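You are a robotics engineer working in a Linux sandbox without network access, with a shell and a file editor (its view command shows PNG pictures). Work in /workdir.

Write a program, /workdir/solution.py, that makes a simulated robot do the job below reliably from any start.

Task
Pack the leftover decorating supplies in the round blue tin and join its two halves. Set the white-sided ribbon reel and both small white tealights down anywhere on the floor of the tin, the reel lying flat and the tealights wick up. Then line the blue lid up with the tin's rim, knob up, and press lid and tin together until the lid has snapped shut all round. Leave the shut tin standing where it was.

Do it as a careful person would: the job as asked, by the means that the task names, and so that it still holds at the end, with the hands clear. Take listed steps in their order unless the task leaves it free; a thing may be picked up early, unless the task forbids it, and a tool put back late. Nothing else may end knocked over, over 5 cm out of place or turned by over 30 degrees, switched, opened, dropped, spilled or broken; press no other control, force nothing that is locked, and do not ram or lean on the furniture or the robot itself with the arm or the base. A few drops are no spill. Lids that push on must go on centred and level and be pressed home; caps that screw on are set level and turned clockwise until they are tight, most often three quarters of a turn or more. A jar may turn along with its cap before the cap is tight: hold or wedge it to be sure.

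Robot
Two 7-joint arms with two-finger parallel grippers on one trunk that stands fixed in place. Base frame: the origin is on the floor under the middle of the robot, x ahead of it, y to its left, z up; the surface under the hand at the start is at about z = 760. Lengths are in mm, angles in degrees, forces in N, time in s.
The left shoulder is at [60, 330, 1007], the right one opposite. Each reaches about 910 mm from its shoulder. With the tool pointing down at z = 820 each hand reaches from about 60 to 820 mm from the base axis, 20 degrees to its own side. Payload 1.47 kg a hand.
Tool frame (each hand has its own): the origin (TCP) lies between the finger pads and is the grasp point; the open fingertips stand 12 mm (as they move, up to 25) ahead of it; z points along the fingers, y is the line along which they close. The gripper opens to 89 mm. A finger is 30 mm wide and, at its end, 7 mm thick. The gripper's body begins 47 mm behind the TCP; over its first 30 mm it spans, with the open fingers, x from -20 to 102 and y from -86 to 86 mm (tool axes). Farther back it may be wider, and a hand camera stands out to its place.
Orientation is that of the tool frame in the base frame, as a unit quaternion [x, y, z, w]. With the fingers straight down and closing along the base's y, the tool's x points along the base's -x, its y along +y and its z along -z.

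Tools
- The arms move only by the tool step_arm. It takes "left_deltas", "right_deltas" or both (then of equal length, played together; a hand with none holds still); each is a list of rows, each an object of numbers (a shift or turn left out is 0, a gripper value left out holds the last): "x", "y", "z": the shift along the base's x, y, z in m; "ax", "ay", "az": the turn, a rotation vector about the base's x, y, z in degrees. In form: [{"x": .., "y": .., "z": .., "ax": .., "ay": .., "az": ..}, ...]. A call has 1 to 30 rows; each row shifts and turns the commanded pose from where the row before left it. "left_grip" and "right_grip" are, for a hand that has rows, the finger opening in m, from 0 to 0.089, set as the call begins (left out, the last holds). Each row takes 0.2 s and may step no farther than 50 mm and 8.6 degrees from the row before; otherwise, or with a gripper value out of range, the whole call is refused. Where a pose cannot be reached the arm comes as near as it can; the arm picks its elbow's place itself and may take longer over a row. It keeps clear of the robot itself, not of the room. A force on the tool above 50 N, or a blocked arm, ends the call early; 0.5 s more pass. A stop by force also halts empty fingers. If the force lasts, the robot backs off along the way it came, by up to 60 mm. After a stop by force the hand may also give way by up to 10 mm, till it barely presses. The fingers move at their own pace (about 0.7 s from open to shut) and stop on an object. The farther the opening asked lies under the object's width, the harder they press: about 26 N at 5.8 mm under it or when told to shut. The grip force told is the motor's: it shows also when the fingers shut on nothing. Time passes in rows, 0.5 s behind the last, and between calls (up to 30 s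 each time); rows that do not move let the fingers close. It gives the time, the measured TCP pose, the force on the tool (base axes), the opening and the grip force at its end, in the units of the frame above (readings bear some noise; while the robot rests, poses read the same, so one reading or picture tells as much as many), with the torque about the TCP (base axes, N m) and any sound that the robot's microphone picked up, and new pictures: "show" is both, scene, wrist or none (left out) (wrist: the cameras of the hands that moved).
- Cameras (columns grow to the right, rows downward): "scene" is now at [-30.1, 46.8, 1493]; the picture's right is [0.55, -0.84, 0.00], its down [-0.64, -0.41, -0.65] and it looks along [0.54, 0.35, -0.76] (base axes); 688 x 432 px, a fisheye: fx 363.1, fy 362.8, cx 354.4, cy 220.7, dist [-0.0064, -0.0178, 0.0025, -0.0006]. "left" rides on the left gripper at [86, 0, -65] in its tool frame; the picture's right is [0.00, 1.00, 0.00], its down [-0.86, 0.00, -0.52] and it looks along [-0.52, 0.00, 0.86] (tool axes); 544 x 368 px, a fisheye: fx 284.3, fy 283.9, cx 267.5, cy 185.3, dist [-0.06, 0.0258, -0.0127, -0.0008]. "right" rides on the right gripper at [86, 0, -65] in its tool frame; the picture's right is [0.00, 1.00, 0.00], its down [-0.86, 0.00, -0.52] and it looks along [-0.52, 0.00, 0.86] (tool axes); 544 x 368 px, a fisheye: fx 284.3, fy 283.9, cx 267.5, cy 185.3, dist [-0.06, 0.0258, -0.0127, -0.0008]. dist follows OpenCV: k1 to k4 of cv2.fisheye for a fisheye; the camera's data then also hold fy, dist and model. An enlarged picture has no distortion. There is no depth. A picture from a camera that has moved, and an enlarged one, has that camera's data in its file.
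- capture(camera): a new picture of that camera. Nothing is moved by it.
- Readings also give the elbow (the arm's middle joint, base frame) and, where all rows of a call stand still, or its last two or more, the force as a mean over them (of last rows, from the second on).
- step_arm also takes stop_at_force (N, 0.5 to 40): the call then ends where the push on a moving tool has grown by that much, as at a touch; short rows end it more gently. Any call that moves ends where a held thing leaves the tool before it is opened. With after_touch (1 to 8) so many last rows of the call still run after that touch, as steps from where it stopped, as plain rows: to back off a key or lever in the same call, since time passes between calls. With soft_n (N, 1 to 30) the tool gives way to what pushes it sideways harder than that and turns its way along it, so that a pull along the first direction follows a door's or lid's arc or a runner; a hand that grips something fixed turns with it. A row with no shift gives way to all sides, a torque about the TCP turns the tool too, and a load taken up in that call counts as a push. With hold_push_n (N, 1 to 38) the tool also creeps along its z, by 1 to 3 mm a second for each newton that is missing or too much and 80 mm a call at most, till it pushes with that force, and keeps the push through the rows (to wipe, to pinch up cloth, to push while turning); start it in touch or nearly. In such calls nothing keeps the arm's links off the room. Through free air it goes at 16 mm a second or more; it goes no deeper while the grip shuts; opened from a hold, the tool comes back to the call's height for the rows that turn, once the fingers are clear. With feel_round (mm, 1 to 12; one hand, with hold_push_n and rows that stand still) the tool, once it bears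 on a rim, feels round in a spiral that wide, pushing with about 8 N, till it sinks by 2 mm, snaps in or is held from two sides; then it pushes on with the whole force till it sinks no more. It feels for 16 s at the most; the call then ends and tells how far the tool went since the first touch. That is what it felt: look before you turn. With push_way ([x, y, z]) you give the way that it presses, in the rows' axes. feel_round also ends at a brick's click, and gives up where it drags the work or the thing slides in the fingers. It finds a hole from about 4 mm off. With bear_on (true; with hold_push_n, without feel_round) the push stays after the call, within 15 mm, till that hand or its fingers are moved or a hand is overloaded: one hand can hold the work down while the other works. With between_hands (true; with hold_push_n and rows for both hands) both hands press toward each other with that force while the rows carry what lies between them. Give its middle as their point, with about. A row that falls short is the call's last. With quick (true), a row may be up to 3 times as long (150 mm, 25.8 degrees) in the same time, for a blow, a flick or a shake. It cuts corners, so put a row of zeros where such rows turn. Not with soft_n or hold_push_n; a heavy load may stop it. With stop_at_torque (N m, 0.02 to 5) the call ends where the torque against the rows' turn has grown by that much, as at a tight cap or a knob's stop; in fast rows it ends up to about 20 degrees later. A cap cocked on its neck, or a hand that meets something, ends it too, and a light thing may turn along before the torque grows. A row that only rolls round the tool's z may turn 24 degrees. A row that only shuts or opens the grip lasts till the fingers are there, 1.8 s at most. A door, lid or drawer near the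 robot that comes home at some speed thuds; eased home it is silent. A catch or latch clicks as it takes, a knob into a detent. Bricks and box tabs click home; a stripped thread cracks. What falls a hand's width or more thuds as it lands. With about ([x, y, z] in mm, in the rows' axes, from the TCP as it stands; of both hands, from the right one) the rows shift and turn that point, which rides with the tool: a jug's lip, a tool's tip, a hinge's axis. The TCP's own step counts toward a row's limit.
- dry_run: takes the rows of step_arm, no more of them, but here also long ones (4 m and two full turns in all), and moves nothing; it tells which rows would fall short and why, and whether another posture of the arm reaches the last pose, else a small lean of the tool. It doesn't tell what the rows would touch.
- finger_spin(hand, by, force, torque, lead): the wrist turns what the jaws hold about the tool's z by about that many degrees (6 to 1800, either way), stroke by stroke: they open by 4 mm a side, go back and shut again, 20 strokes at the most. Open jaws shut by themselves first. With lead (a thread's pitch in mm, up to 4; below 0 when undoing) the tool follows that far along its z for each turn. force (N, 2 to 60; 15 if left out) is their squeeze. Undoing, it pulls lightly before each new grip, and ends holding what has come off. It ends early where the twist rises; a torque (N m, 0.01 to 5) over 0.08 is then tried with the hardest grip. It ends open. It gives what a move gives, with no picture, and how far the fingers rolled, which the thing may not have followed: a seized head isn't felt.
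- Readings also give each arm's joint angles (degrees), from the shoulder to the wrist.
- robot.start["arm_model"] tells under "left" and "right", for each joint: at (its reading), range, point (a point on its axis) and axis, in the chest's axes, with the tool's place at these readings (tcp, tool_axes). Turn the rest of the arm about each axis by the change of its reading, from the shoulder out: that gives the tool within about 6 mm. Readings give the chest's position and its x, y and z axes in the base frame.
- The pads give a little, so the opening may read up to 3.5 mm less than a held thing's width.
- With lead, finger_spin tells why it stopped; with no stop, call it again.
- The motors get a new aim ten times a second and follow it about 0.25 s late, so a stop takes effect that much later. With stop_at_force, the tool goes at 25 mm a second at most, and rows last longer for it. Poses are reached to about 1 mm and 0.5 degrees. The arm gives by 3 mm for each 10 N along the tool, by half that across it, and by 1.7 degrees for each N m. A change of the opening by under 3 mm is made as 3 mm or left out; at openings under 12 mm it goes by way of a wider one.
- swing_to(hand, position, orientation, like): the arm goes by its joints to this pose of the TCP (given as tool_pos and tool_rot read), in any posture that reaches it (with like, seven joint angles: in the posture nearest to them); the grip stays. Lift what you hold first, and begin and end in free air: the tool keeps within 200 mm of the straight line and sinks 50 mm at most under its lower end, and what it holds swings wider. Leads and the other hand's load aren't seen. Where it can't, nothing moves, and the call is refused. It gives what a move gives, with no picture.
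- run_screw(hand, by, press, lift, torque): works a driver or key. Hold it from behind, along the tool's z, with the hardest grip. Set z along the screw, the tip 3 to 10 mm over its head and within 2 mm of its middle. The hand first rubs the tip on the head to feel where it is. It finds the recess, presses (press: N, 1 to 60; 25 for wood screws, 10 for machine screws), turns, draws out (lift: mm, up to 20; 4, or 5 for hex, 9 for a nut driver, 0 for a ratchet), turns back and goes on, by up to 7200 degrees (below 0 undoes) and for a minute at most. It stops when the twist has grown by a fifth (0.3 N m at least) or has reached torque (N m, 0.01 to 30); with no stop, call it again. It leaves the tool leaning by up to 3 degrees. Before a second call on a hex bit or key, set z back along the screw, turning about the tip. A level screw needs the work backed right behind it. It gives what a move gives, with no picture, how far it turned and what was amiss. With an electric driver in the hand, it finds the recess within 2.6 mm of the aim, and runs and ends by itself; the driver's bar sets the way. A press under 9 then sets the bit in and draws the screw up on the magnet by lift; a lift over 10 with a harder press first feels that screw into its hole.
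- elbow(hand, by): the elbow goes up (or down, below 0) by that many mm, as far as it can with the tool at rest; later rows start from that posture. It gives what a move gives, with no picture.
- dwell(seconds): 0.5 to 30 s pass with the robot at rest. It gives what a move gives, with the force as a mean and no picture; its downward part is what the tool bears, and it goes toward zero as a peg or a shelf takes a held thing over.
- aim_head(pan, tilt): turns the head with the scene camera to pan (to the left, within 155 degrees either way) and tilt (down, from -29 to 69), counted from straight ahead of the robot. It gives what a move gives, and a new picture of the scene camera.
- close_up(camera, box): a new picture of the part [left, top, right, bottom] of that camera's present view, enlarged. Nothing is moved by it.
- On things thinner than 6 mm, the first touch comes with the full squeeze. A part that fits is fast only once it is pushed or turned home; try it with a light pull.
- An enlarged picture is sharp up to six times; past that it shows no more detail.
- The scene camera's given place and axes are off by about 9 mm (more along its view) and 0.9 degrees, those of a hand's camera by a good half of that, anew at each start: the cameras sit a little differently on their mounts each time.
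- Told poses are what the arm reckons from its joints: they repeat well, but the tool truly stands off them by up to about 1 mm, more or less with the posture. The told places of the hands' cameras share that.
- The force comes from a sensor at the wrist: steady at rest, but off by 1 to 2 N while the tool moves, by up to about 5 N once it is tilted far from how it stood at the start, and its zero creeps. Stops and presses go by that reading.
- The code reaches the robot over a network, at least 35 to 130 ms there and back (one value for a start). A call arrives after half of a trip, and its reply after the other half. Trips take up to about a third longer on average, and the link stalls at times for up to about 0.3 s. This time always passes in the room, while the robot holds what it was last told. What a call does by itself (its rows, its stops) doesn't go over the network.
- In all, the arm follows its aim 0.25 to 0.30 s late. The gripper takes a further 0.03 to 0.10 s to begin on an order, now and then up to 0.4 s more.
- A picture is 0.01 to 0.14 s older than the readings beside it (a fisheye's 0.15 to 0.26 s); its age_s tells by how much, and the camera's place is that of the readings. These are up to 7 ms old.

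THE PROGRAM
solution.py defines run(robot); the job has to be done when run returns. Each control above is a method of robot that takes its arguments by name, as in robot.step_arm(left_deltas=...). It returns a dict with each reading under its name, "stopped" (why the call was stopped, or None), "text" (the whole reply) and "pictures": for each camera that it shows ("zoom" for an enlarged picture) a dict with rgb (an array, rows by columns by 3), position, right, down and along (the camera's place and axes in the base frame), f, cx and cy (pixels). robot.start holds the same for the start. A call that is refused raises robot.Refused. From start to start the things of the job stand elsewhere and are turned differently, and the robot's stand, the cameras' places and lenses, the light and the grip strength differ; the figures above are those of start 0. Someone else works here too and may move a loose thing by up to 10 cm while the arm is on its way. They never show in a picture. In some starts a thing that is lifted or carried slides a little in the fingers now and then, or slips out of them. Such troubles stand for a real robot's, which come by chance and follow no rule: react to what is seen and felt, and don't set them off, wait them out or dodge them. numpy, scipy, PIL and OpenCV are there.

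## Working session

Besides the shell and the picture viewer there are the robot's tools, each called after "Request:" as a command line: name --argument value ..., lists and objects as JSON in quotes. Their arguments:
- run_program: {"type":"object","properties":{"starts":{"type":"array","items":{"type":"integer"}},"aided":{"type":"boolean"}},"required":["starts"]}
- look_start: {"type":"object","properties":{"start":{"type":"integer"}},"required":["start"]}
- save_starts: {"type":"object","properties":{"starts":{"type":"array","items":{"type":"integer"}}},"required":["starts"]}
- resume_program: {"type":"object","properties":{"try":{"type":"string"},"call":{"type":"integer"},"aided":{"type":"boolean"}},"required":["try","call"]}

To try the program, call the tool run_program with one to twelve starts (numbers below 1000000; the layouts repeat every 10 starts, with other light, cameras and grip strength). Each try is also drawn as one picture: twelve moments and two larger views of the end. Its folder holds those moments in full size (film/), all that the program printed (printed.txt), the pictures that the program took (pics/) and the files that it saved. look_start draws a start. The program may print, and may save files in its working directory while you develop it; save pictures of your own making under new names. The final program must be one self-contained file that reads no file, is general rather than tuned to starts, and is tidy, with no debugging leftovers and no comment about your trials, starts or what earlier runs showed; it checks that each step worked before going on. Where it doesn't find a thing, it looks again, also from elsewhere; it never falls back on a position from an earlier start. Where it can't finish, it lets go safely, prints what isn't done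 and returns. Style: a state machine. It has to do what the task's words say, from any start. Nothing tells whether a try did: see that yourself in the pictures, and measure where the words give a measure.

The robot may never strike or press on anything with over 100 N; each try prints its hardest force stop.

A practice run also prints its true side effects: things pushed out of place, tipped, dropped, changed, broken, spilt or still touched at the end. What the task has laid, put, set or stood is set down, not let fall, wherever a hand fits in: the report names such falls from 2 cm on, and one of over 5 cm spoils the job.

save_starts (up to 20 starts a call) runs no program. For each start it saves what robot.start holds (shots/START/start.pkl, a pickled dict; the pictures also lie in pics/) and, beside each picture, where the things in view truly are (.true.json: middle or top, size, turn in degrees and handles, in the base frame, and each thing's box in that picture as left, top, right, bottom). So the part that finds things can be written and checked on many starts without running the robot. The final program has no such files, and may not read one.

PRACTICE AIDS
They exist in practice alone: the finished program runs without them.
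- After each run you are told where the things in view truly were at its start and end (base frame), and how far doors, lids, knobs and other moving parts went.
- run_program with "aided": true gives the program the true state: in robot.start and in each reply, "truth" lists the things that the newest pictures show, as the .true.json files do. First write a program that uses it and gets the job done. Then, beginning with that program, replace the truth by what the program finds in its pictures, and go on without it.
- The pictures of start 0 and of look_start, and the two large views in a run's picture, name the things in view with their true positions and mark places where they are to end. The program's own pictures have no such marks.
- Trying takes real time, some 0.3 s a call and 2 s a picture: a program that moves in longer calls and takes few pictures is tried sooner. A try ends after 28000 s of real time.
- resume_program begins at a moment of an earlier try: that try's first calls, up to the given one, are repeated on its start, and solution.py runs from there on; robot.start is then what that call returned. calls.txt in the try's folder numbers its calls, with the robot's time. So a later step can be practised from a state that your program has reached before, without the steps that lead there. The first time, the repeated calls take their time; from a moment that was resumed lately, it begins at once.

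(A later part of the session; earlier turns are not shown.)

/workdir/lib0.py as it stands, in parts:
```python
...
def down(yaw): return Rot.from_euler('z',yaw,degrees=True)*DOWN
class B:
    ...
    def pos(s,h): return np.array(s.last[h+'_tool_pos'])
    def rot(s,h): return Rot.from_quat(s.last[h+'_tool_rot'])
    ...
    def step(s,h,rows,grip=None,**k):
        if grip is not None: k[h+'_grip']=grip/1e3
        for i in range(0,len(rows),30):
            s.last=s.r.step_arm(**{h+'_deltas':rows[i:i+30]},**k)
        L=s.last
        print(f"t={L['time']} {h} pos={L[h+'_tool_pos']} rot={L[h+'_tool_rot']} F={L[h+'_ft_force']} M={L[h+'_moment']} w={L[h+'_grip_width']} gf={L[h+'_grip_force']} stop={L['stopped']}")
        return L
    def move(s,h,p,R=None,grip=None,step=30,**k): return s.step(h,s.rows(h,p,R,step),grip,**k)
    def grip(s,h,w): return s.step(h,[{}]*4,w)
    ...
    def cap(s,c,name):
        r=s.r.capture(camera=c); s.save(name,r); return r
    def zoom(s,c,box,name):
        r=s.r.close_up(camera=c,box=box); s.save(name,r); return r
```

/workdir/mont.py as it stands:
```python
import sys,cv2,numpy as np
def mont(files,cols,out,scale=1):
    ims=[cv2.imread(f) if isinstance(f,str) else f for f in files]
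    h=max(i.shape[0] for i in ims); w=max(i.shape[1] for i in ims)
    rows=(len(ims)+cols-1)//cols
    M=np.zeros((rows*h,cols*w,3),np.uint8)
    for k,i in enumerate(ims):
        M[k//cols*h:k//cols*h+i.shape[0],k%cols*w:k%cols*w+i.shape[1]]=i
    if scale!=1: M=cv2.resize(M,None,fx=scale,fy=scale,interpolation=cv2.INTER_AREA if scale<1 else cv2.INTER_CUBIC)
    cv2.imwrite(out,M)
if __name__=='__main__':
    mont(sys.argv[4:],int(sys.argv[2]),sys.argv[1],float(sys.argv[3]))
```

View /workdir/v/a.png

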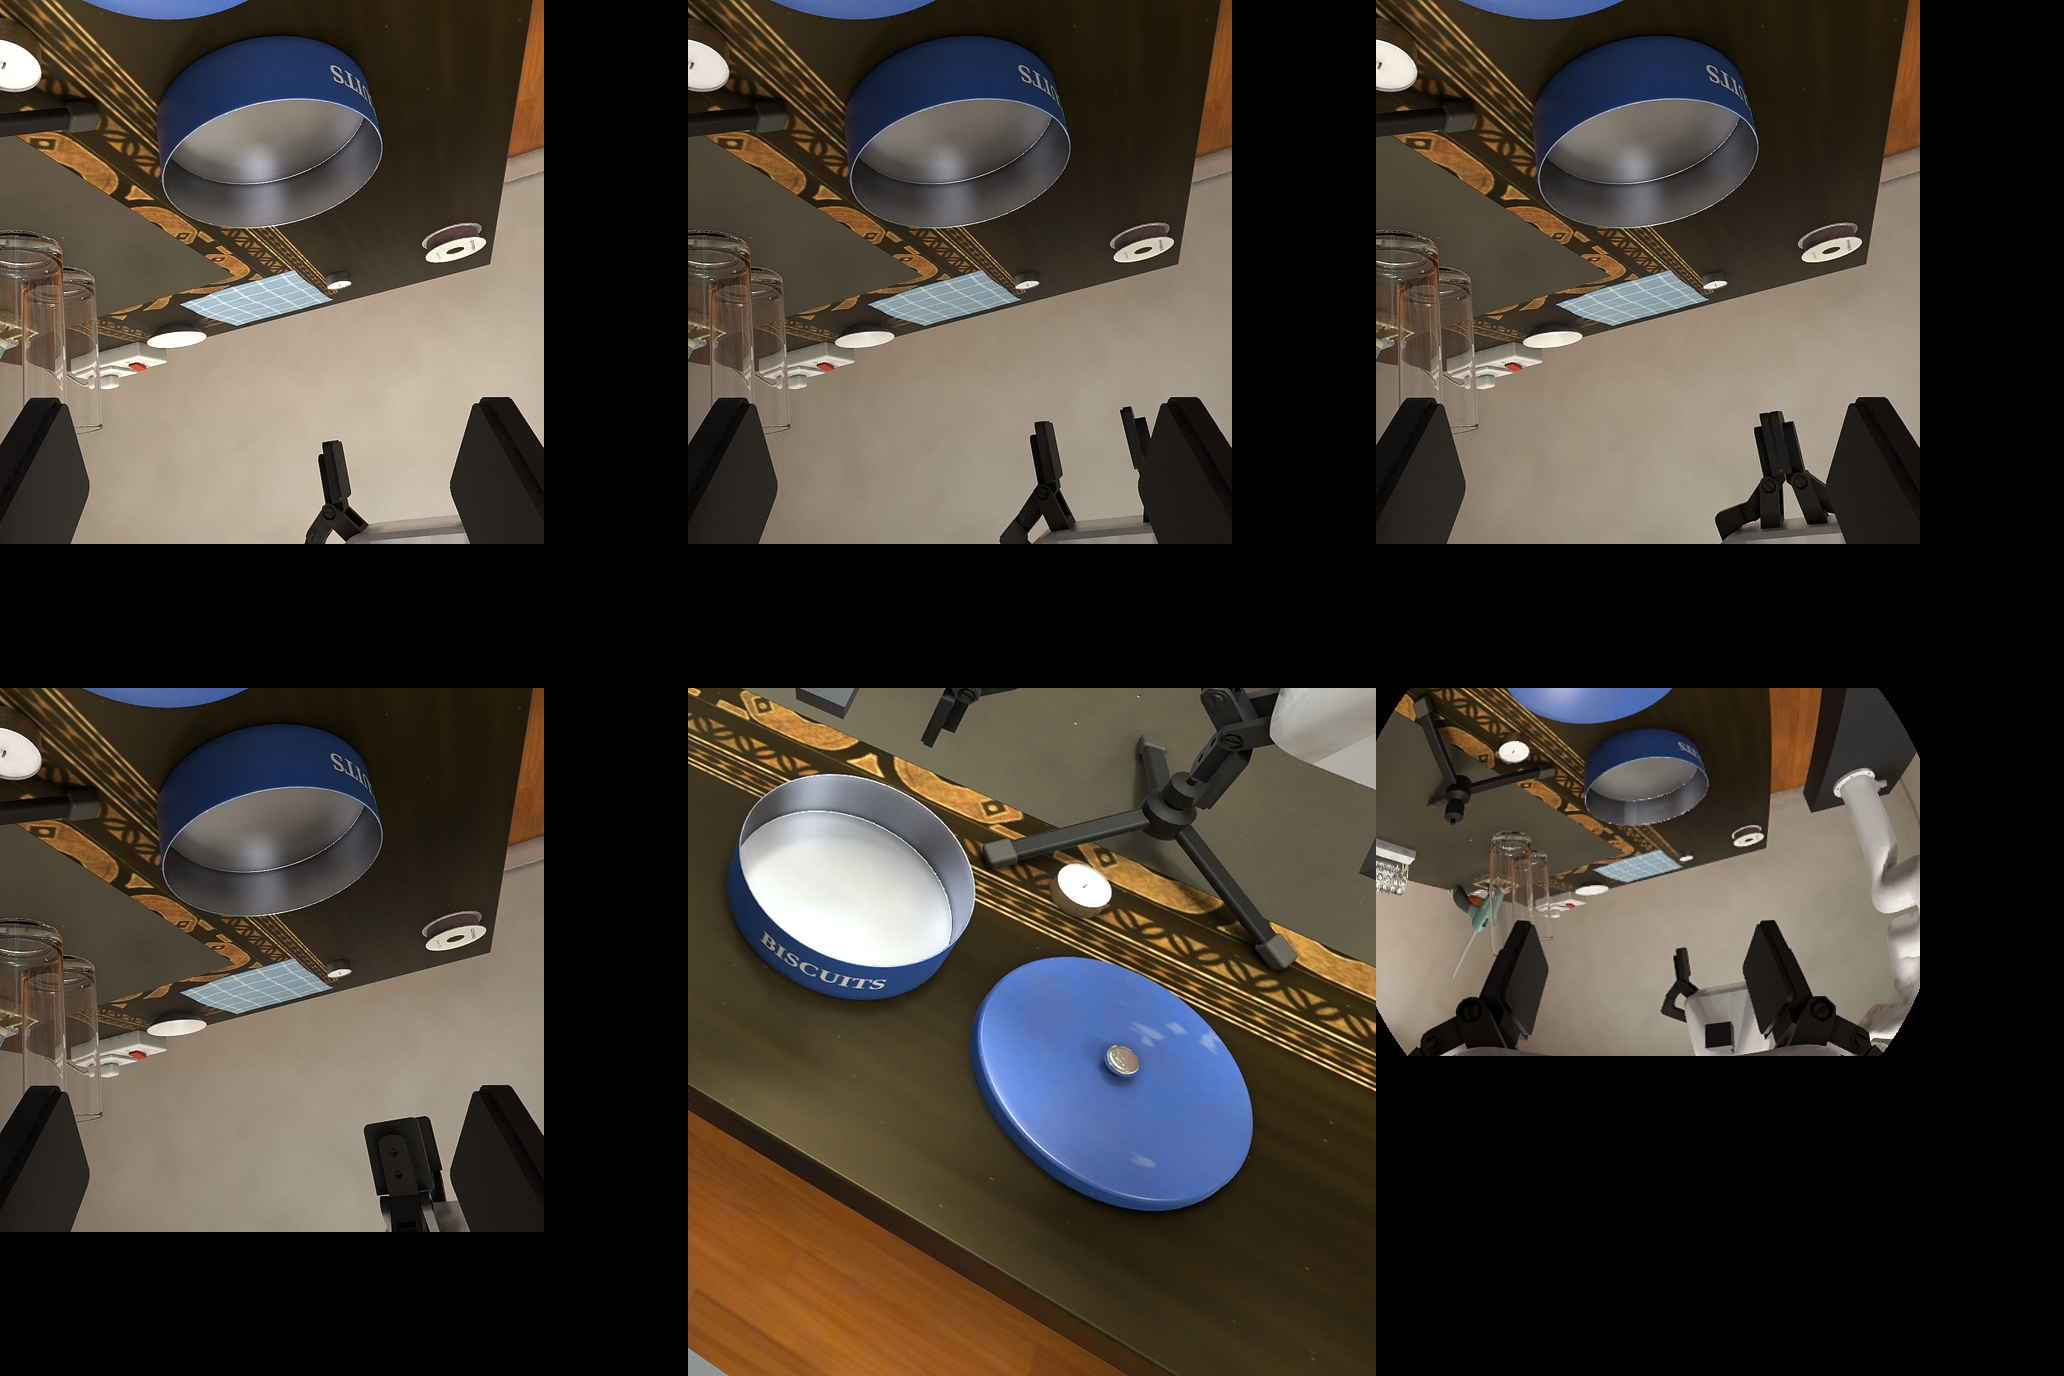

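View /workdir/v/b.png

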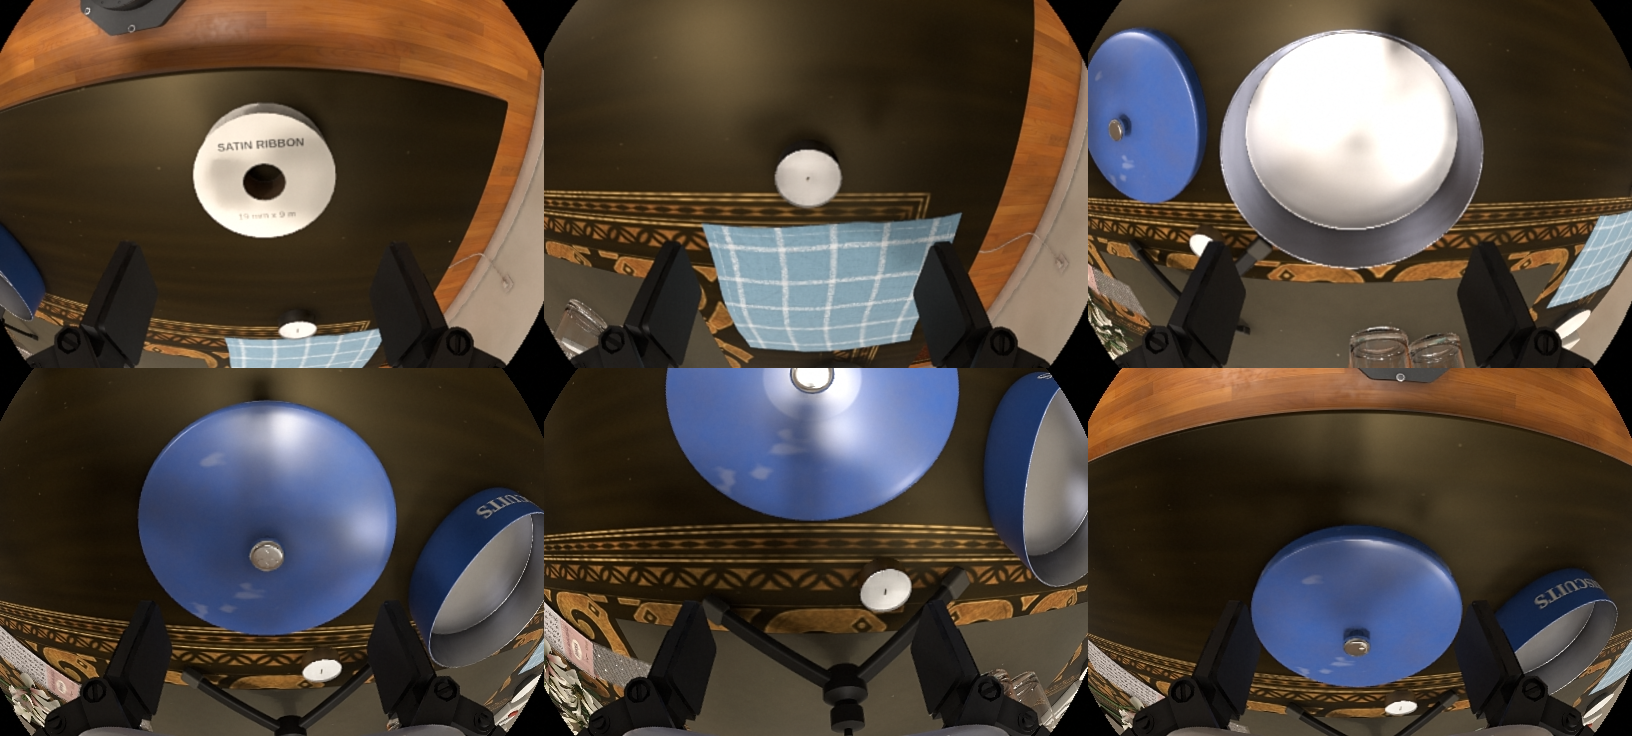

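```bash
cd /workdir; cat lib0.py > solution.py; cat >> solution.py <<'E'
def px(p,P):
    d=np.array(P,float)-p['position']; x,y,z=d@p['right'],d@p['down'],d@p['along']
    r=np.hypot(x,y); th=np.arctan2(r,z); k=p['dist']
    t=th*(1+k[0]*th**2+k[1]*th**4+k[2]*th**6+k[3]*th**8)
    return np.array([p['cx']+p['f']*t*x/r,p['cy']+p['fy']*t*y/r])
def zoomat(b,c,P,half,name):
    p=b.r.capture(camera=c)['pictures'][c]; u=px(p,P)
    H,W=p['rgb'].shape[:2]
    box=[int(max(0,u[0]-half)),int(max(0,u[1]-half)),int(min(W,u[0]+half)),int(min(H,u[1]+half))]
    print(name,box)
    return b.zoom(c,box,name)
def run(robot):
    b=B(robot)
    b.move('right',[400,-330,1000],down(0))
    b.last=robot.aim_head(pan=0,tilt=45)
    R=Rot.from_euler('y',40,degrees=True)*down(0)
    b.move('left',[400,0,1130],R)
    for w in (89,50,20):
        b.grip('left',w); zoomat(b,'scene',b.pos('left')-25*b.rot('left').as_matrix()[:,2],65,f'f{w}')
    b.move('left',[400,0,1130],R*Rot.from_euler('z',-90,degrees=True))
    zoomat(b,'scene',b.pos('left')-25*b.rot('left').as_matrix()[:,2],100,f'fside')
    b.move('left',[400,300,1000],down(0),grip=89)
    b.move('right',[300,-140,900],down(0))
    b.move('right',[300,-140,800],down(0))
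    zoomat(b,'right',[460,-140,785],100,'lidside')
    zoomat(b,'right',[460,-140,785],30,'knobside')
    b.move('right',[300,-140,900],down(0))
    b.move('right',[480,-140,860],down(0))
    zoomat(b,'right',[460,-140,785],45,'knobtop')
    b.move('left',[400,460,900],down(0))
    b.move('left',[440,462,810],down(0))
    zoomat(b,'left',[534,462,768],45,'tlside')
    b.move('left',[440,462,900],down(0))
    b.move('left',[250,430,900],down(0))
    b.move('left',[250,430,800],down(0))
    zoomat(b,'left',[361,430,771],65,'reelside')
    b.move('left',[250,430,900],down(0))
E
```

```text
(no output)
```

Request:
run_program --starts '[0]' --aided true

```text
start 0: the program ran to its end; ended at 37 s after 36 calls; force stops 0; side effects: none; picture: runs/003_start0/film.png
truly, at the start (base frame, mm): ribbon reel middle [361.0, 430.0, 771.0], turned 94.0 degrees; craft tin top [495.0, 60.0, 764.0], turned -82.0 degrees; tealight middle [534.0, 462.0, 768.0], turned -170.0 degrees; tealight middle [598.0, -88.0, 768.0], turned -87.0 degrees; craft tin middle [495.0, 60.0, 785.0], turned -82.0 degrees; lid middle [460.0, -140.0, 777.0], turned -90.0 degrees; table tripod middle [664.0, -116.0, 827.0], turned 8.0 degrees; tripod leg middle [621.0, -59.0, 786.0], turned to -0.0 degrees (shut 0.0, open 62.0); tripod leg middle [637.0, -182.0, 786.0], turned to -0.0 degrees (shut 0.0, open 62.0); tripod leg middle [736.0, -106.0, 786.0], turned to -0.0 degrees (shut 0.0, open 62.0)
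truly, at the end (base frame, mm): ribbon reel middle [361.0, 430.0, 771.0], turned 94.0 degrees; craft tin top [495.0, 60.0, 764.0], turned -82.0 degrees; tealight middle [534.0, 462.0, 768.0], turned -170.0 degrees; tealight middle [598.0, -88.0, 768.0], turned -87.0 degrees; craft tin middle [495.0, 60.0, 785.0], turned -82.0 degrees; lid middle [460.0, -140.0, 777.0], turned -90.0 degrees; tripod leg middle [621.0, -59.0, 786.0], turned to -0.0 degrees (shut 0.0, open 62.0); tripod leg middle [637.0, -182.0, 786.0], turned to -0.0 degrees (shut 0.0, open 62.0); table tripod middle [664.0, -116.0, 827.0], turned 8.0 degrees; tripod leg middle [736.0, -106.0, 786.0], turned to -0.0 degrees (shut 0.0, open 62.0); tall vase middle [794.0, 98.0, 873.0], turned -90.0 degrees; rhinestone pack middle [767.0, -430.0, 762.0], turned -101.0 degrees
truly, parts that move: tripod leg turns from 0 (shut) to 62 (open) degrees: -0 at the start, -0 to -0 on the way, -0 at the end; tripod leg turns from 0 (shut) to 62 (open) degrees: -0 at the start, -0 to -0 on the way, -0 at the end; tripod leg turns from 0 (shut) to 62 (open) degrees: -0 at the start, -0 to -0 on the way, -0 at the end
1] rot=[0.0, 1.0, 0.001, 0.001] F=[-0.1, 0.0, 0.1] M=[0.0, -0.02, -0.01] w=88.7 gf=0.1 stop=None
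t=6.5 left pos=[399.9, 0.1, 1129.8] rot=[0.002, 0.94, -0.002, -0.342] F=[0.1, 0.2, 0.5] M=[-0.02, -0.05, 0.0] w=88.7 gf=0.1 stop=None
t=8.0 left pos=[400.0, 0.4, 1130.2] rot=[0.001, 0.94, -0.002, -0.342] F=[-0.1, 0.2, 0.4] M=[-0.03, -0.05, 0.01] w=88.7 gf=0.2 stop=None
f89 [288, 120, 418, 250]
t=10.0 left pos=[400.1, -0.5, 1130.1] rot=[0.001, 0.94, -0.002, -0.342] F=[-0.1, 0.1, 0.5] M=[-0.02, -0.07, 0.01] w=49.9 gf=0.0 stop=None
f50 [289, 120, 419, 250]
t=12.1 left pos=[400.1, -0.5, 1130.0] rot=[0.001, 0.94, -0.002, -0.342] F=[0.1, 0.1, 0.5] M=[-0.01, -0.04, 0.01] w=20.0 gf=0.1 stop=None
f20 [289, 120, 419, 250]
t=15.6 left pos=[400.1, -0.2, 1129.6] rot=[0.666, -0.663, -0.243, 0.242] F=[0.1, 0.6, 0.1] M=[-0.07, -0.01, 0.06] w=20.0 gf=0.0 stop=None
fside [254, 85, 454, 285]
t=19.3 left pos=[399.8, 300.1, 1000.1] rot=[0.003, 1.0, -0.003, -0.001] F=[0.1, -0.3, -0.1] M=[0.05, 0.02, 0.0] w=88.7 gf=0.1 stop=None
t=21.6 right pos=[300.1, -140.3, 899.3] rot=[0.0, 1.0, -0.002, 0.0] F=[0.4, 0.0, 0.1] M=[0.0, 0.04, 0.0] w=88.7 gf=0.0 stop=None
t=23.0 right pos=[300.0, -140.1, 801.0] rot=[0.0, 1.0, 0.0, 0.0] F=[0.0, -0.2, -0.2] M=[0.03, 0.0, -0.01] w=88.7 gf=0.1 stop=None
lidside [169, 282, 369, 368]
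knobside [239, 351, 299, 368]
t=24.9 right pos=[299.8, -140.1, 900.5] rot=[-0.001, 1.0, 0.003, 0.001] F=[0.0, 0.0, 0.1] M=[0.01, -0.01, -0.01] w=88.7 gf=0.2 stop=None
t=26.9 right pos=[480.9, -139.7, 859.5] rot=[0.0, 1.0, -0.002, -0.004] F=[0.5, 0.2, 0.1] M=[-0.03, 0.07, 0.0] w=88.7 gf=0.0 stop=None
knobtop [225, 112, 315, 202]
t=29.2 left pos=[400.0, 460.2, 899.7] rot=[-0.002, 1.0, 0.001, 0.002] F=[0.4, 0.0, 0.2] M=[0.01, 0.05, 0.0] w=88.7 gf=0.0 stop=None
t=30.6 left pos=[439.5, 461.8, 810.2] rot=[0.001, 1.0, 0.001, -0.002] F=[0.2, 0.2, -0.1] M=[-0.02, 0.03, 0.0] w=88.7 gf=0.1 stop=None
tlside [223, 278, 313, 368]
t=32.1 left pos=[440.4, 462.1, 899.7] rot=[0.002, 1.0, 0.001, 0.001] F=[-0.1, -0.2, -0.2] M=[0.04, 0.0, 0.01] w=88.7 gf=0.1 stop=None
t=34.3 left pos=[250.1, 430.2, 899.5] rot=[-0.002, 1.0, -0.002, 0.003] F=[0.3, 0.2, 0.0] M=[-0.02, 0.05, -0.01] w=88.7 gf=0.0 stop=None
t=35.7 left pos=[250.2, 429.9, 800.3] rot=[0.002, 1.0, -0.002, -0.004] F=[-0.2, 0.3, -0.1] M=[-0.05, -0.02, 0.0] w=88.7 gf=0.1 stop=None
reelside [204, 283, 334, 368]
t=37.4 left pos=[250.3, 429.8, 900.2] rot=[-0.003, 1.0, 0.003, 0.002] F=[0.2, 0.6, -0.2] M=[-0.09, 0.02, 0.0] w=88.7 gf=0.1 stop=None
```

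```bash
cd /workdir; R=runs/003_start0; cat > /tmp/grid.py <<'E'
import pickle,numpy as np,cv2,sys
sys.path.insert(0,'/workdir')
from scipy.spatial.transform import Rotation as Rot
from mont import mont
R='/workdir/runs/003_start0/'
out=[]
for name,q,pos in [('f89',[0.001, 0.94, -0.002, -0.342],[400,0.4,1130.2]),('f50',[0.001, 0.94, -0.002, -0.342],[400.1,-.5,1130.1]),('f20',[0.001, 0.94, -0.002, -0.342],[400.1,-.5,1130.1]),('fside',[0.666, -0.663, -0.243, 0.242],[400.1,-.2,1129.6])]:
    p=pickle.load(open(R+name+'.pkl','rb'))['pictures']['zoom']
    M=Rot.from_quat(q).as_matrix()
    S=4
    a,z=np.meshgrid(np.arange(-100,100,1/S),np.arange(-90,40,1/S))
    ax=M[:,1] if name!='fside' else M[:,0]
    if name=='fside': a=a+30
    P=np.array(pos)+a[...,None]*ax+z[...,None]*M[:,2]-p['position']
    u=p['cx']+p['f']*(P@p['right'])/(P@p['along']); v=p['cy']+p['f']*(P@p['down'])/(P@p['along'])
    im=cv2.remap(p['rgb'][...,::-1],u.astype('f4'),v.astype('f4'),cv2.INTER_LINEAR)
    im=(255*(im/255.)**0.6).astype('u1')
    for i in range(0,200,10): cv2.line(im,(i*S,0),(i*S,999),(0,0,255) if i==100 else (0,160,0),1)
    for i in range(0,130,10): cv2.line(im,(0,i*S),(999,i*S),(0,0,255) if i==90 else (0,160,0),1)
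    out.append(im)
mont(out,2,'/workdir/v/a.png')
E
python3 /tmp/grid.py; python3 mont.py v/b.png 2 1 $R/lidside_zoom.png $R/knobtop_zoom.png $R/tlside_zoom.png $R/reelside_zoom.png
```

```text
(no output)
```

View /workdir/v/a.png

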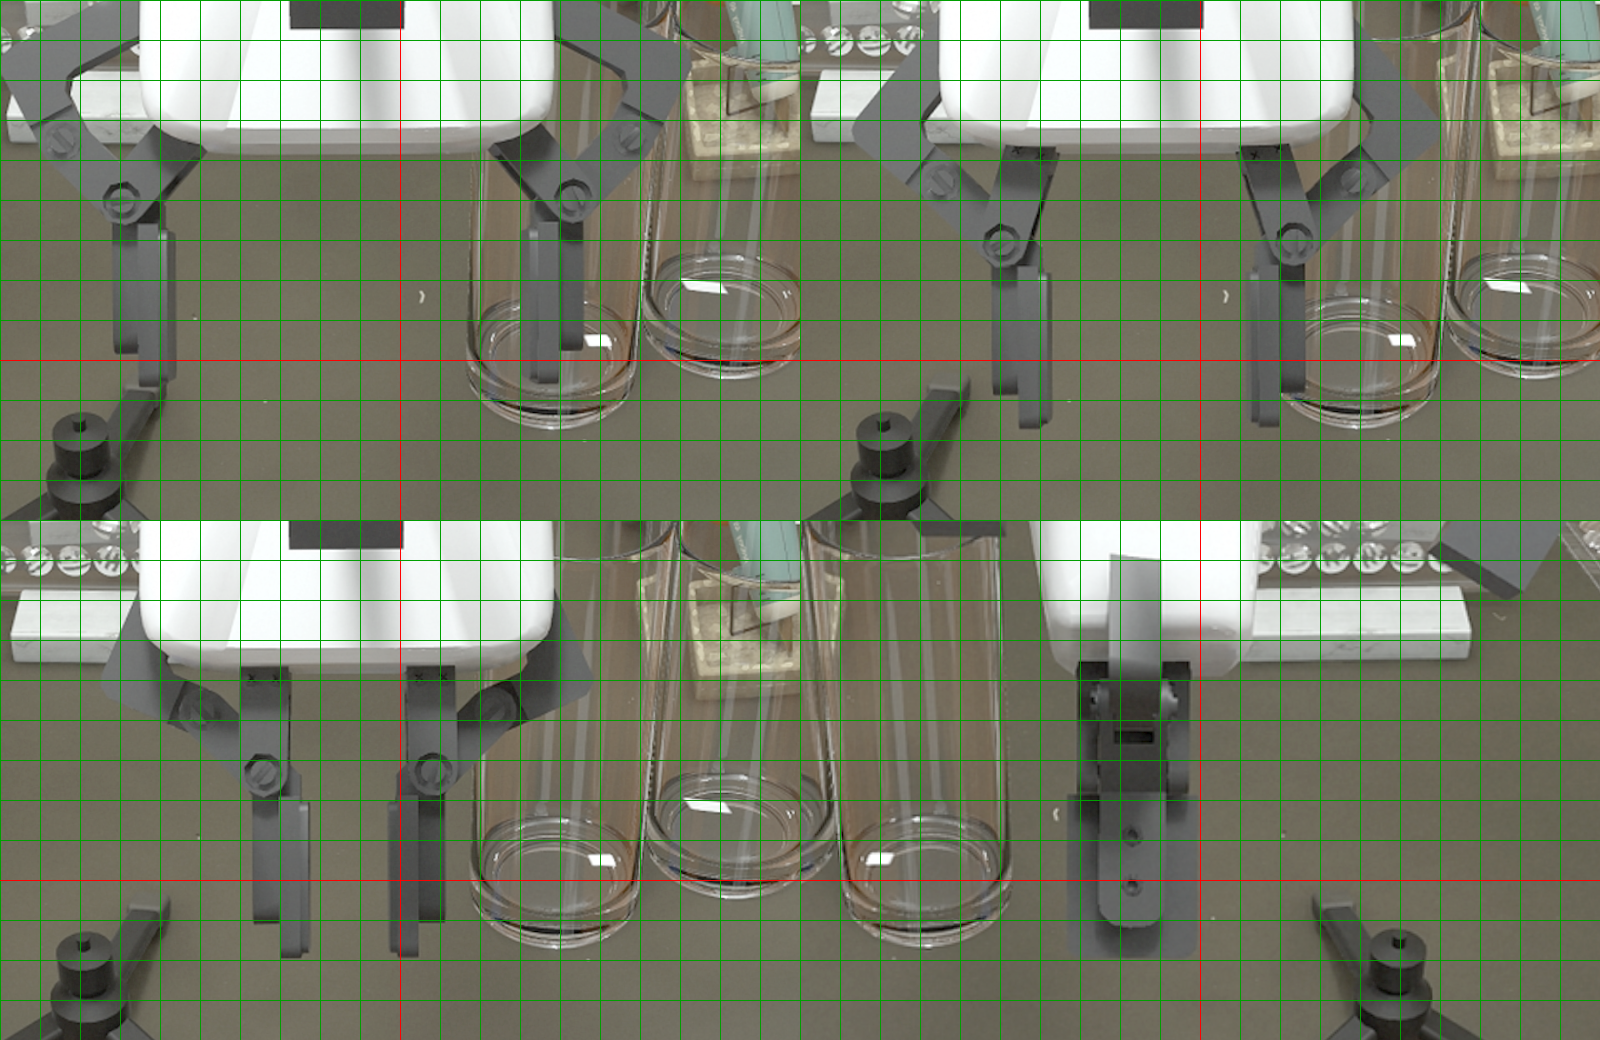

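View /workdir/v/b.png

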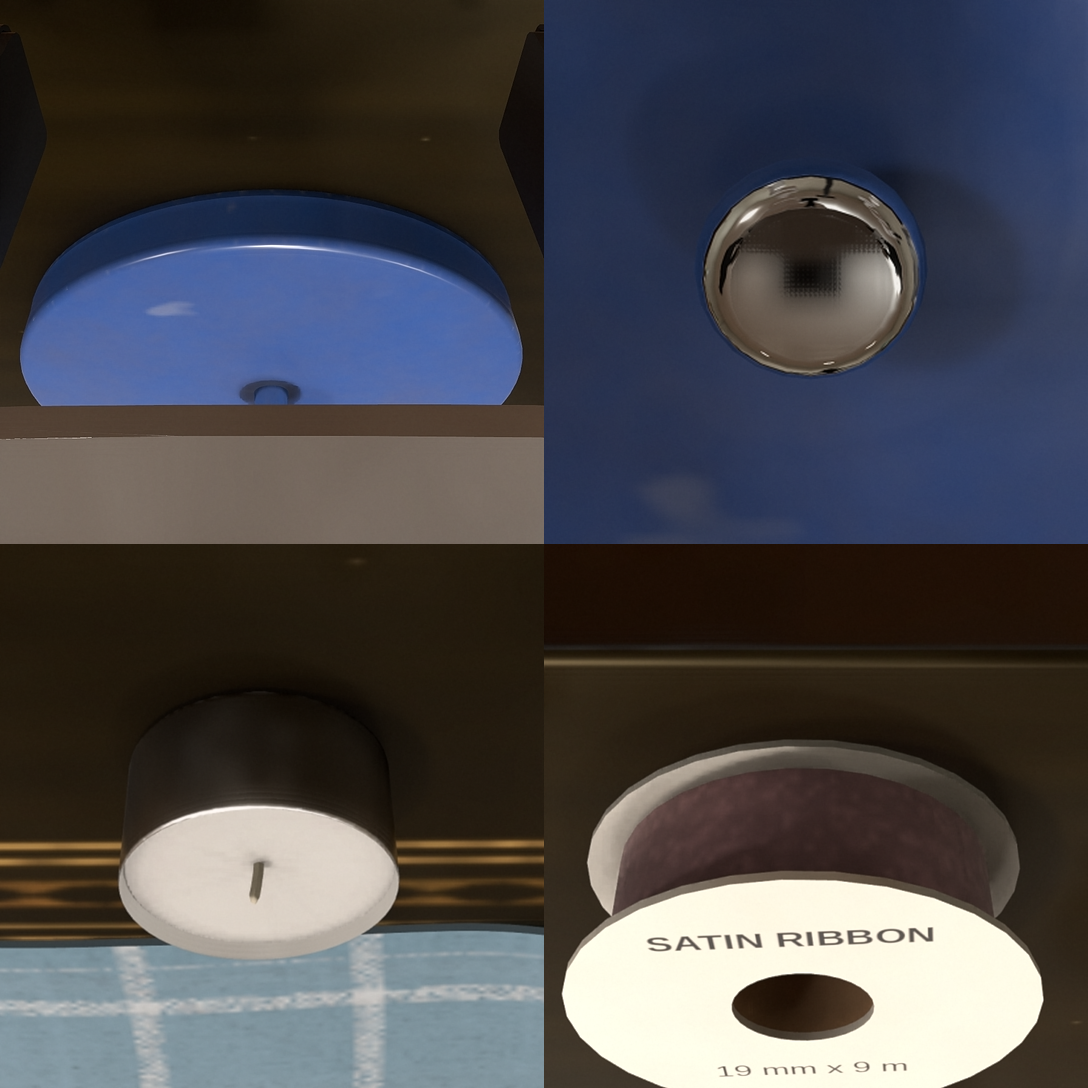

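```bash
cd /workdir; cat >> lib0.py <<'E'
def px(p,P):
    d=np.array(P,float)-p['position']; x,y,z=d@p['right'],d@p['down'],d@p['along']
    r=np.hypot(x,y); th=np.arctan2(r,z); k=p['dist']
    t=th*(1+k[0]*th**2+k[1]*th**4+k[2]*th**6+k[3]*th**8)
    return np.array([p['cx']+p['f']*t*x/r,p['cy']+p['fy']*t*y/r])
def zoomat(b,c,P,half,name):
    p=b.r.capture(camera=c)['pictures'][c]; u=px(p,P)
    H,W=p['rgb'].shape[:2]
    box=[int(max(0,u[0]-half)),int(max(0,u[1]-half)),int(min(W,u[0]+half)),int(min(H,u[1]+half))]
    return b.zoom(c,box,name)
def truth(r,*names):
    t=r['truth']
    t=t['things'] if isinstance(t,dict) else t
    for x in t:
        if x['name'] in names and 'centre' in x: print('   TRUE',{k:v for k,v in x.items() if k not in('box','size')})
def extra(L):
    std=('time','tool_pos','tool_rot','ft_force','moment','grip_width','grip_force','joint angles','elbow','chest','head pan','joints allow')
    for l in L['text'].split('\n'):
        if not any(s in l.split(':')[0] for s in std): print('   >>',l[:300])
E
cat lib0.py > solution.py; cat >> solution.py <<'E'
def run(robot):
    b=B(robot)
    tin=np.array([495,60.])
    b.move('right',[400,-300,950],down(-20))
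    b.last=robot.aim_head(pan=0,tilt=55)
    def put(h,src,yaw,w,wopen,ztip,dst,yaw2,name):
        tip=55*np.sqrt(1-((w/2-9)/55)**2)-29.9
        b.move(h,[*src,880],down(yaw),grip=wopen); b.move(h,[*src,880],down(yaw))
        b.cap(h,name+'_hover')
        b.move(h,[*src,ztip+tip+30],down(yaw)); b.cap(h,name+'_low')
        b.move(h,[*src,ztip+tip],down(yaw),step=8,stop_at_force=6)
        b.cap(h,name+'_at')
        extra(b.grip(h,w-7))
        b.move(h,[*src,860],down(yaw),step=20)
        truth(b.cap(h,name+'_held'),'ribbon reel','tealight')
        b.move(h,[*dst,860],down(yaw2)); b.move(h,[*dst,860],down(yaw2))
        b.cap(h,name+'_over')
        b.move(h,[*dst,ztip+tip+12],down(yaw2),step=10,stop_at_force=6)
        extra(b.move(h,[*dst,ztip+tip],down(yaw2),step=1.5,stop_at_force=3))
        b.grip(h,wopen)
        b.cap(h,name+'_set')
        b.move(h,[*dst,880],down(yaw2),step=15)
        truth(b.cap(h,name+'_after'),'ribbon reel','tealight','craft tin')
    put('left',[361,430],45,80,89,763,tin+[-26,0],0,'reel')
    put('left',[534,462],45,38,52,763,tin+[36,36],45,'t1')
    b.move('left',[400,330,950],down(30))
    put('right',[598,-88],-20,38,52,763,tin+[36,-36],-45,'t2')
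    h='right'
    b.move(h,[460,-140,880],down(0),grip=45); b.move(h,[460,-140,880],down(0))
    b.cap(h,'lid_hover')
    extra(b.move(h,[460,-140,805],down(0),step=15,stop_at_force=6))
    extra(b.move(h,[460,-140,790],down(0),step=1,stop_at_force=3))
    b.move(h,b.pos(h)+[0,0,5])
    b.cap(h,'lid_at')
    extra(b.grip(h,0))
    b.move(h,[460,-140,880],down(0),step=20)
    truth(b.cap(h,'lid_held'),'lid')
    b.move(h,[*tin,880],down(0));b.move(h,[*tin,880],down(0))
    truth(b.cap(h,'lid_over'),'lid','craft tin')
    b.move(h,[*tin,858],down(0),step=10)
    truth(b.cap(h,'lid_over2'),'lid','craft tin')
    for i in range(22):
        L=b.step(h,[dict(z=-.001),{},{},{}]); extra(L)
        if abs(L[h+'_ft_force'][2])>38: break
    truth(b.cap(h,'lid_on'),'lid','craft tin')
    zoomat(b,'scene',[*tin,800],55,'lid_on_z')
    b.move(h,b.pos(h)+[0,0,8],step=2)
    b.grip(h,45)
    b.move(h,[*tin,930],down(0))
    truth(b.cap(h,'lid_after'),'lid','craft tin')
    b.move(h,[400,-250,930],down(0))
    zoomat(b,'scene',[*tin,800],55,'end_z')
E
```

```text
(no output)
```

Request:
run_program --starts '[0]' --aided true

```text
start 0: the program ran to its end; ended at 135 s after 107 calls; force stops 0; side effects: ribbon reel was let fall 3 cm into its place; picture: runs/004_start0/film.png
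truly, at the start (base frame, mm): ribbon reel middle [361.0, 430.0, 771.0], turned 94.0 degrees; craft tin top [495.0, 60.0, 764.0], turned -82.0 degrees; tealight middle [534.0, 462.0, 768.0], turned -170.0 degrees; tealight middle [598.0, -88.0, 768.0], turned -87.0 degrees; craft tin middle [495.0, 60.0, 785.0], turned -82.0 degrees; lid middle [460.0, -140.0, 777.0], turned -90.0 degrees; table tripod middle [664.0, -116.0, 827.0], turned 8.0 degrees; tripod leg middle [621.0, -59.0, 786.0], turned to -0.0 degrees (shut 0.0, open 62.0); tripod leg middle [637.0, -182.0, 786.0], turned to -0.0 degrees (shut 0.0, open 62.0); tripod leg middle [736.0, -106.0, 786.0], turned to -0.0 degrees (shut 0.0, open 62.0)
truly, at the end (base frame, mm): ribbon reel middle [360.0, 431.0, 771.0], turned 91.0 degrees; craft tin top [494.0, 61.0, 764.0], turned -82.0 degrees; tealight middle [530.0, 97.0, 772.0], turned -170.0 degrees; tealight middle [598.0, -88.0, 768.0], turned -87.0 degrees; craft tin middle [494.0, 61.0, 785.0], turned -82.0 degrees; tripod leg middle [639.0, -190.0, 786.0], turned to -0.0 degrees (shut 0.0, open 62.0); table tripod middle [664.0, -123.0, 827.0], turned 10.0 degrees; lid middle [495.0, 61.0, 814.0], turned -90.0 degrees; tripod leg middle [618.0, -67.0, 786.0], turned to -0.0 degrees (shut 0.0, open 62.0); polishing cloth middle [678.0, 483.0, 761.0], its own corners [[571.0, 580.0, 761.0], [579.0, 383.0, 761.0], [778.0, 390.0, 761.0], [770.0, 587.0, 761.0]], 100% lying open; tripod leg middle [735.0, -110.0, 786.0], turned to -0.0 degrees (shut 0.0, open 62.0); rhinestone pack middle [767.0, -430.0, 762.0], turned -101.0 degrees; border sticker pack middle [681.0, -559.0, 765.0], turned -126.0 degrees
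truly, parts that move: tripod leg turns from 0 (shut) to 62 (open) degrees: -0 at the start, -0 to -0 on the way, -0 at the end; tripod leg turns from 0 (shut) to 62 (open) degrees: -0 at the start, -0 to -0 on the way, -0 at the end; tripod leg turns from 0 (shut) to 62 (open) degrees: -0 at the start, -0 to -0 on the way, -0 at the end; tripod leg turns from 0 (shut) to 62 (open) degrees: -0 at the start, -0 to -0 on the way, -0 at the end; tripod leg turns from 0 (shut) to 62 (open) degrees: -0 at the start, -0 to -0 on the way, -0 at the end; tripod leg turns from 0 (shut) to 62 (open) degrees: -0 at the start, -0 to -0 on the way, -0 at the end; tripod leg turns from 0 (shut) to 62 (open) degrees: -0 at the start, -0 to -0 on the way, -0 at the end; tripod leg turns from 0 (shut) to 62 (open) degrees: -0 at the start, -0 to -0 on the way, -0 at the end
 0.07]
   >> right_mean force: [-0.4, -0.68, 4.0]
t=118.2 right pos=[495.5, 60.6, 844.2] rot=[-0.001, 1.0, -0.001, -0.001] F=[-0.9, -1.2, 5.5] M=[-0.02, 0.02, 0.01] w=21.2 gf=26.2 stop=None
   >> left_mean force: [0.38, 0.19, 0.06]
   >> right_mean force: [-1.0, -1.26, 5.59]
t=119.6 right pos=[495.1, 60.4, 843.4] rot=[-0.001, 1.0, -0.001, 0.0] F=[-0.7, -1.8, 5.6] M=[-0.02, -0.02, 0.01] w=21.2 gf=26.0 stop=None
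   >> left_mean force: [0.39, 0.19, 0.08]
   >> right_mean force: [-0.5, -1.56, 6.25]
   >> heard: snap
t=121.1 right pos=[495.1, 60.5, 843.4] rot=[-0.001, 1.0, -0.001, -0.001] F=[-2.4, -2.0, 7.4] M=[-0.06, -0.01, -0.01] w=21.2 gf=26.4 stop=None
   >> left_mean force: [0.37, 0.2, 0.06]
   >> right_mean force: [-2.28, -2.1, 7.25]
t=122.5 right pos=[495.2, 60.5, 843.4] rot=[-0.001, 1.0, -0.001, -0.001] F=[-3.0, -2.9, 9.0] M=[-0.05, 0.02, 0.0] w=21.2 gf=26.4 stop=None
   >> left_mean force: [0.35, 0.23, 0.09]
   >> right_mean force: [-3.13, -2.77, 8.98]
t=124.0 right pos=[495.2, 60.5, 843.4] rot=[-0.001, 1.0, -0.001, -0.001] F=[-3.9, -3.4, 10.6] M=[-0.09, 0.01, 0.0] w=21.2 gf=25.9 stop=None
   >> left_mean force: [0.35, 0.23, 0.09]
   >> right_mean force: [-3.84, -3.47, 10.65]
t=125.4 right pos=[495.3, 60.6, 843.3] rot=[-0.001, 1.0, -0.001, 0.0] F=[-4.5, -4.0, 12.4] M=[-0.1, 0.04, 0.0] w=21.2 gf=26.2 stop=None
   >> left_mean force: [0.37, 0.24, 0.07]
   >> right_mean force: [-4.52, -4.09, 12.28]
   TRUE {'name': 'craft tin', 'centre': [495.0, 60.0, 785.0], 'yaw': -82.0, 'tilt': 0, 'foot_top_z': [760.0, 810.0]}
   TRUE {'name': 'lid', 'centre': [495.0, 60.0, 813.0], 'yaw': -90.0, 'tilt': 0, 'foot_top_z': [796.0, 830.0], 'handles': [[495.0, 60.0, 825.0]]}
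t=128.0 right pos=[494.9, 61.2, 845.4] rot=[-0.001, 1.0, -0.001, -0.002] F=[-0.8, -1.0, -1.2] M=[-0.02, -0.02, 0.0] w=21.2 gf=25.6 stop=None
t=130.5 right pos=[494.9, 59.9, 843.5] rot=[-0.001, 1.0, -0.001, -0.002] F=[0.0, 0.0, 0.0] M=[0.02, -0.01, 0.0] w=44.7 gf=0.0 stop=None
t=131.8 right pos=[495.0, 60.5, 930.0] rot=[-0.001, 1.0, 0.001, 0.001] F=[0.1, -0.1, -0.3] M=[0.01, 0.01, 0.0] w=44.7 gf=0.1 stop=None
   TRUE {'name': 'craft tin', 'centre': [494.0, 61.0, 785.0], 'yaw': -82.0, 'tilt': 0, 'foot_top_z': [760.0, 810.0]}
   TRUE {'name': 'lid', 'centre': [495.0, 61.0, 814.0], 'yaw': -90.0, 'tilt': 0, 'foot_top_z': [797.0, 831.0], 'handles': [[495.0, 61.0, 827.0]]}
t=134.7 right pos=[399.6, -249.7, 930.1] rot=[-0.002, 1.0, 0.002, 0.001] F=[-0.1, -0.3, -0.2] M=[0.05, -0.02, 0.0] w=44.7 gf=0.0 stop=None
```

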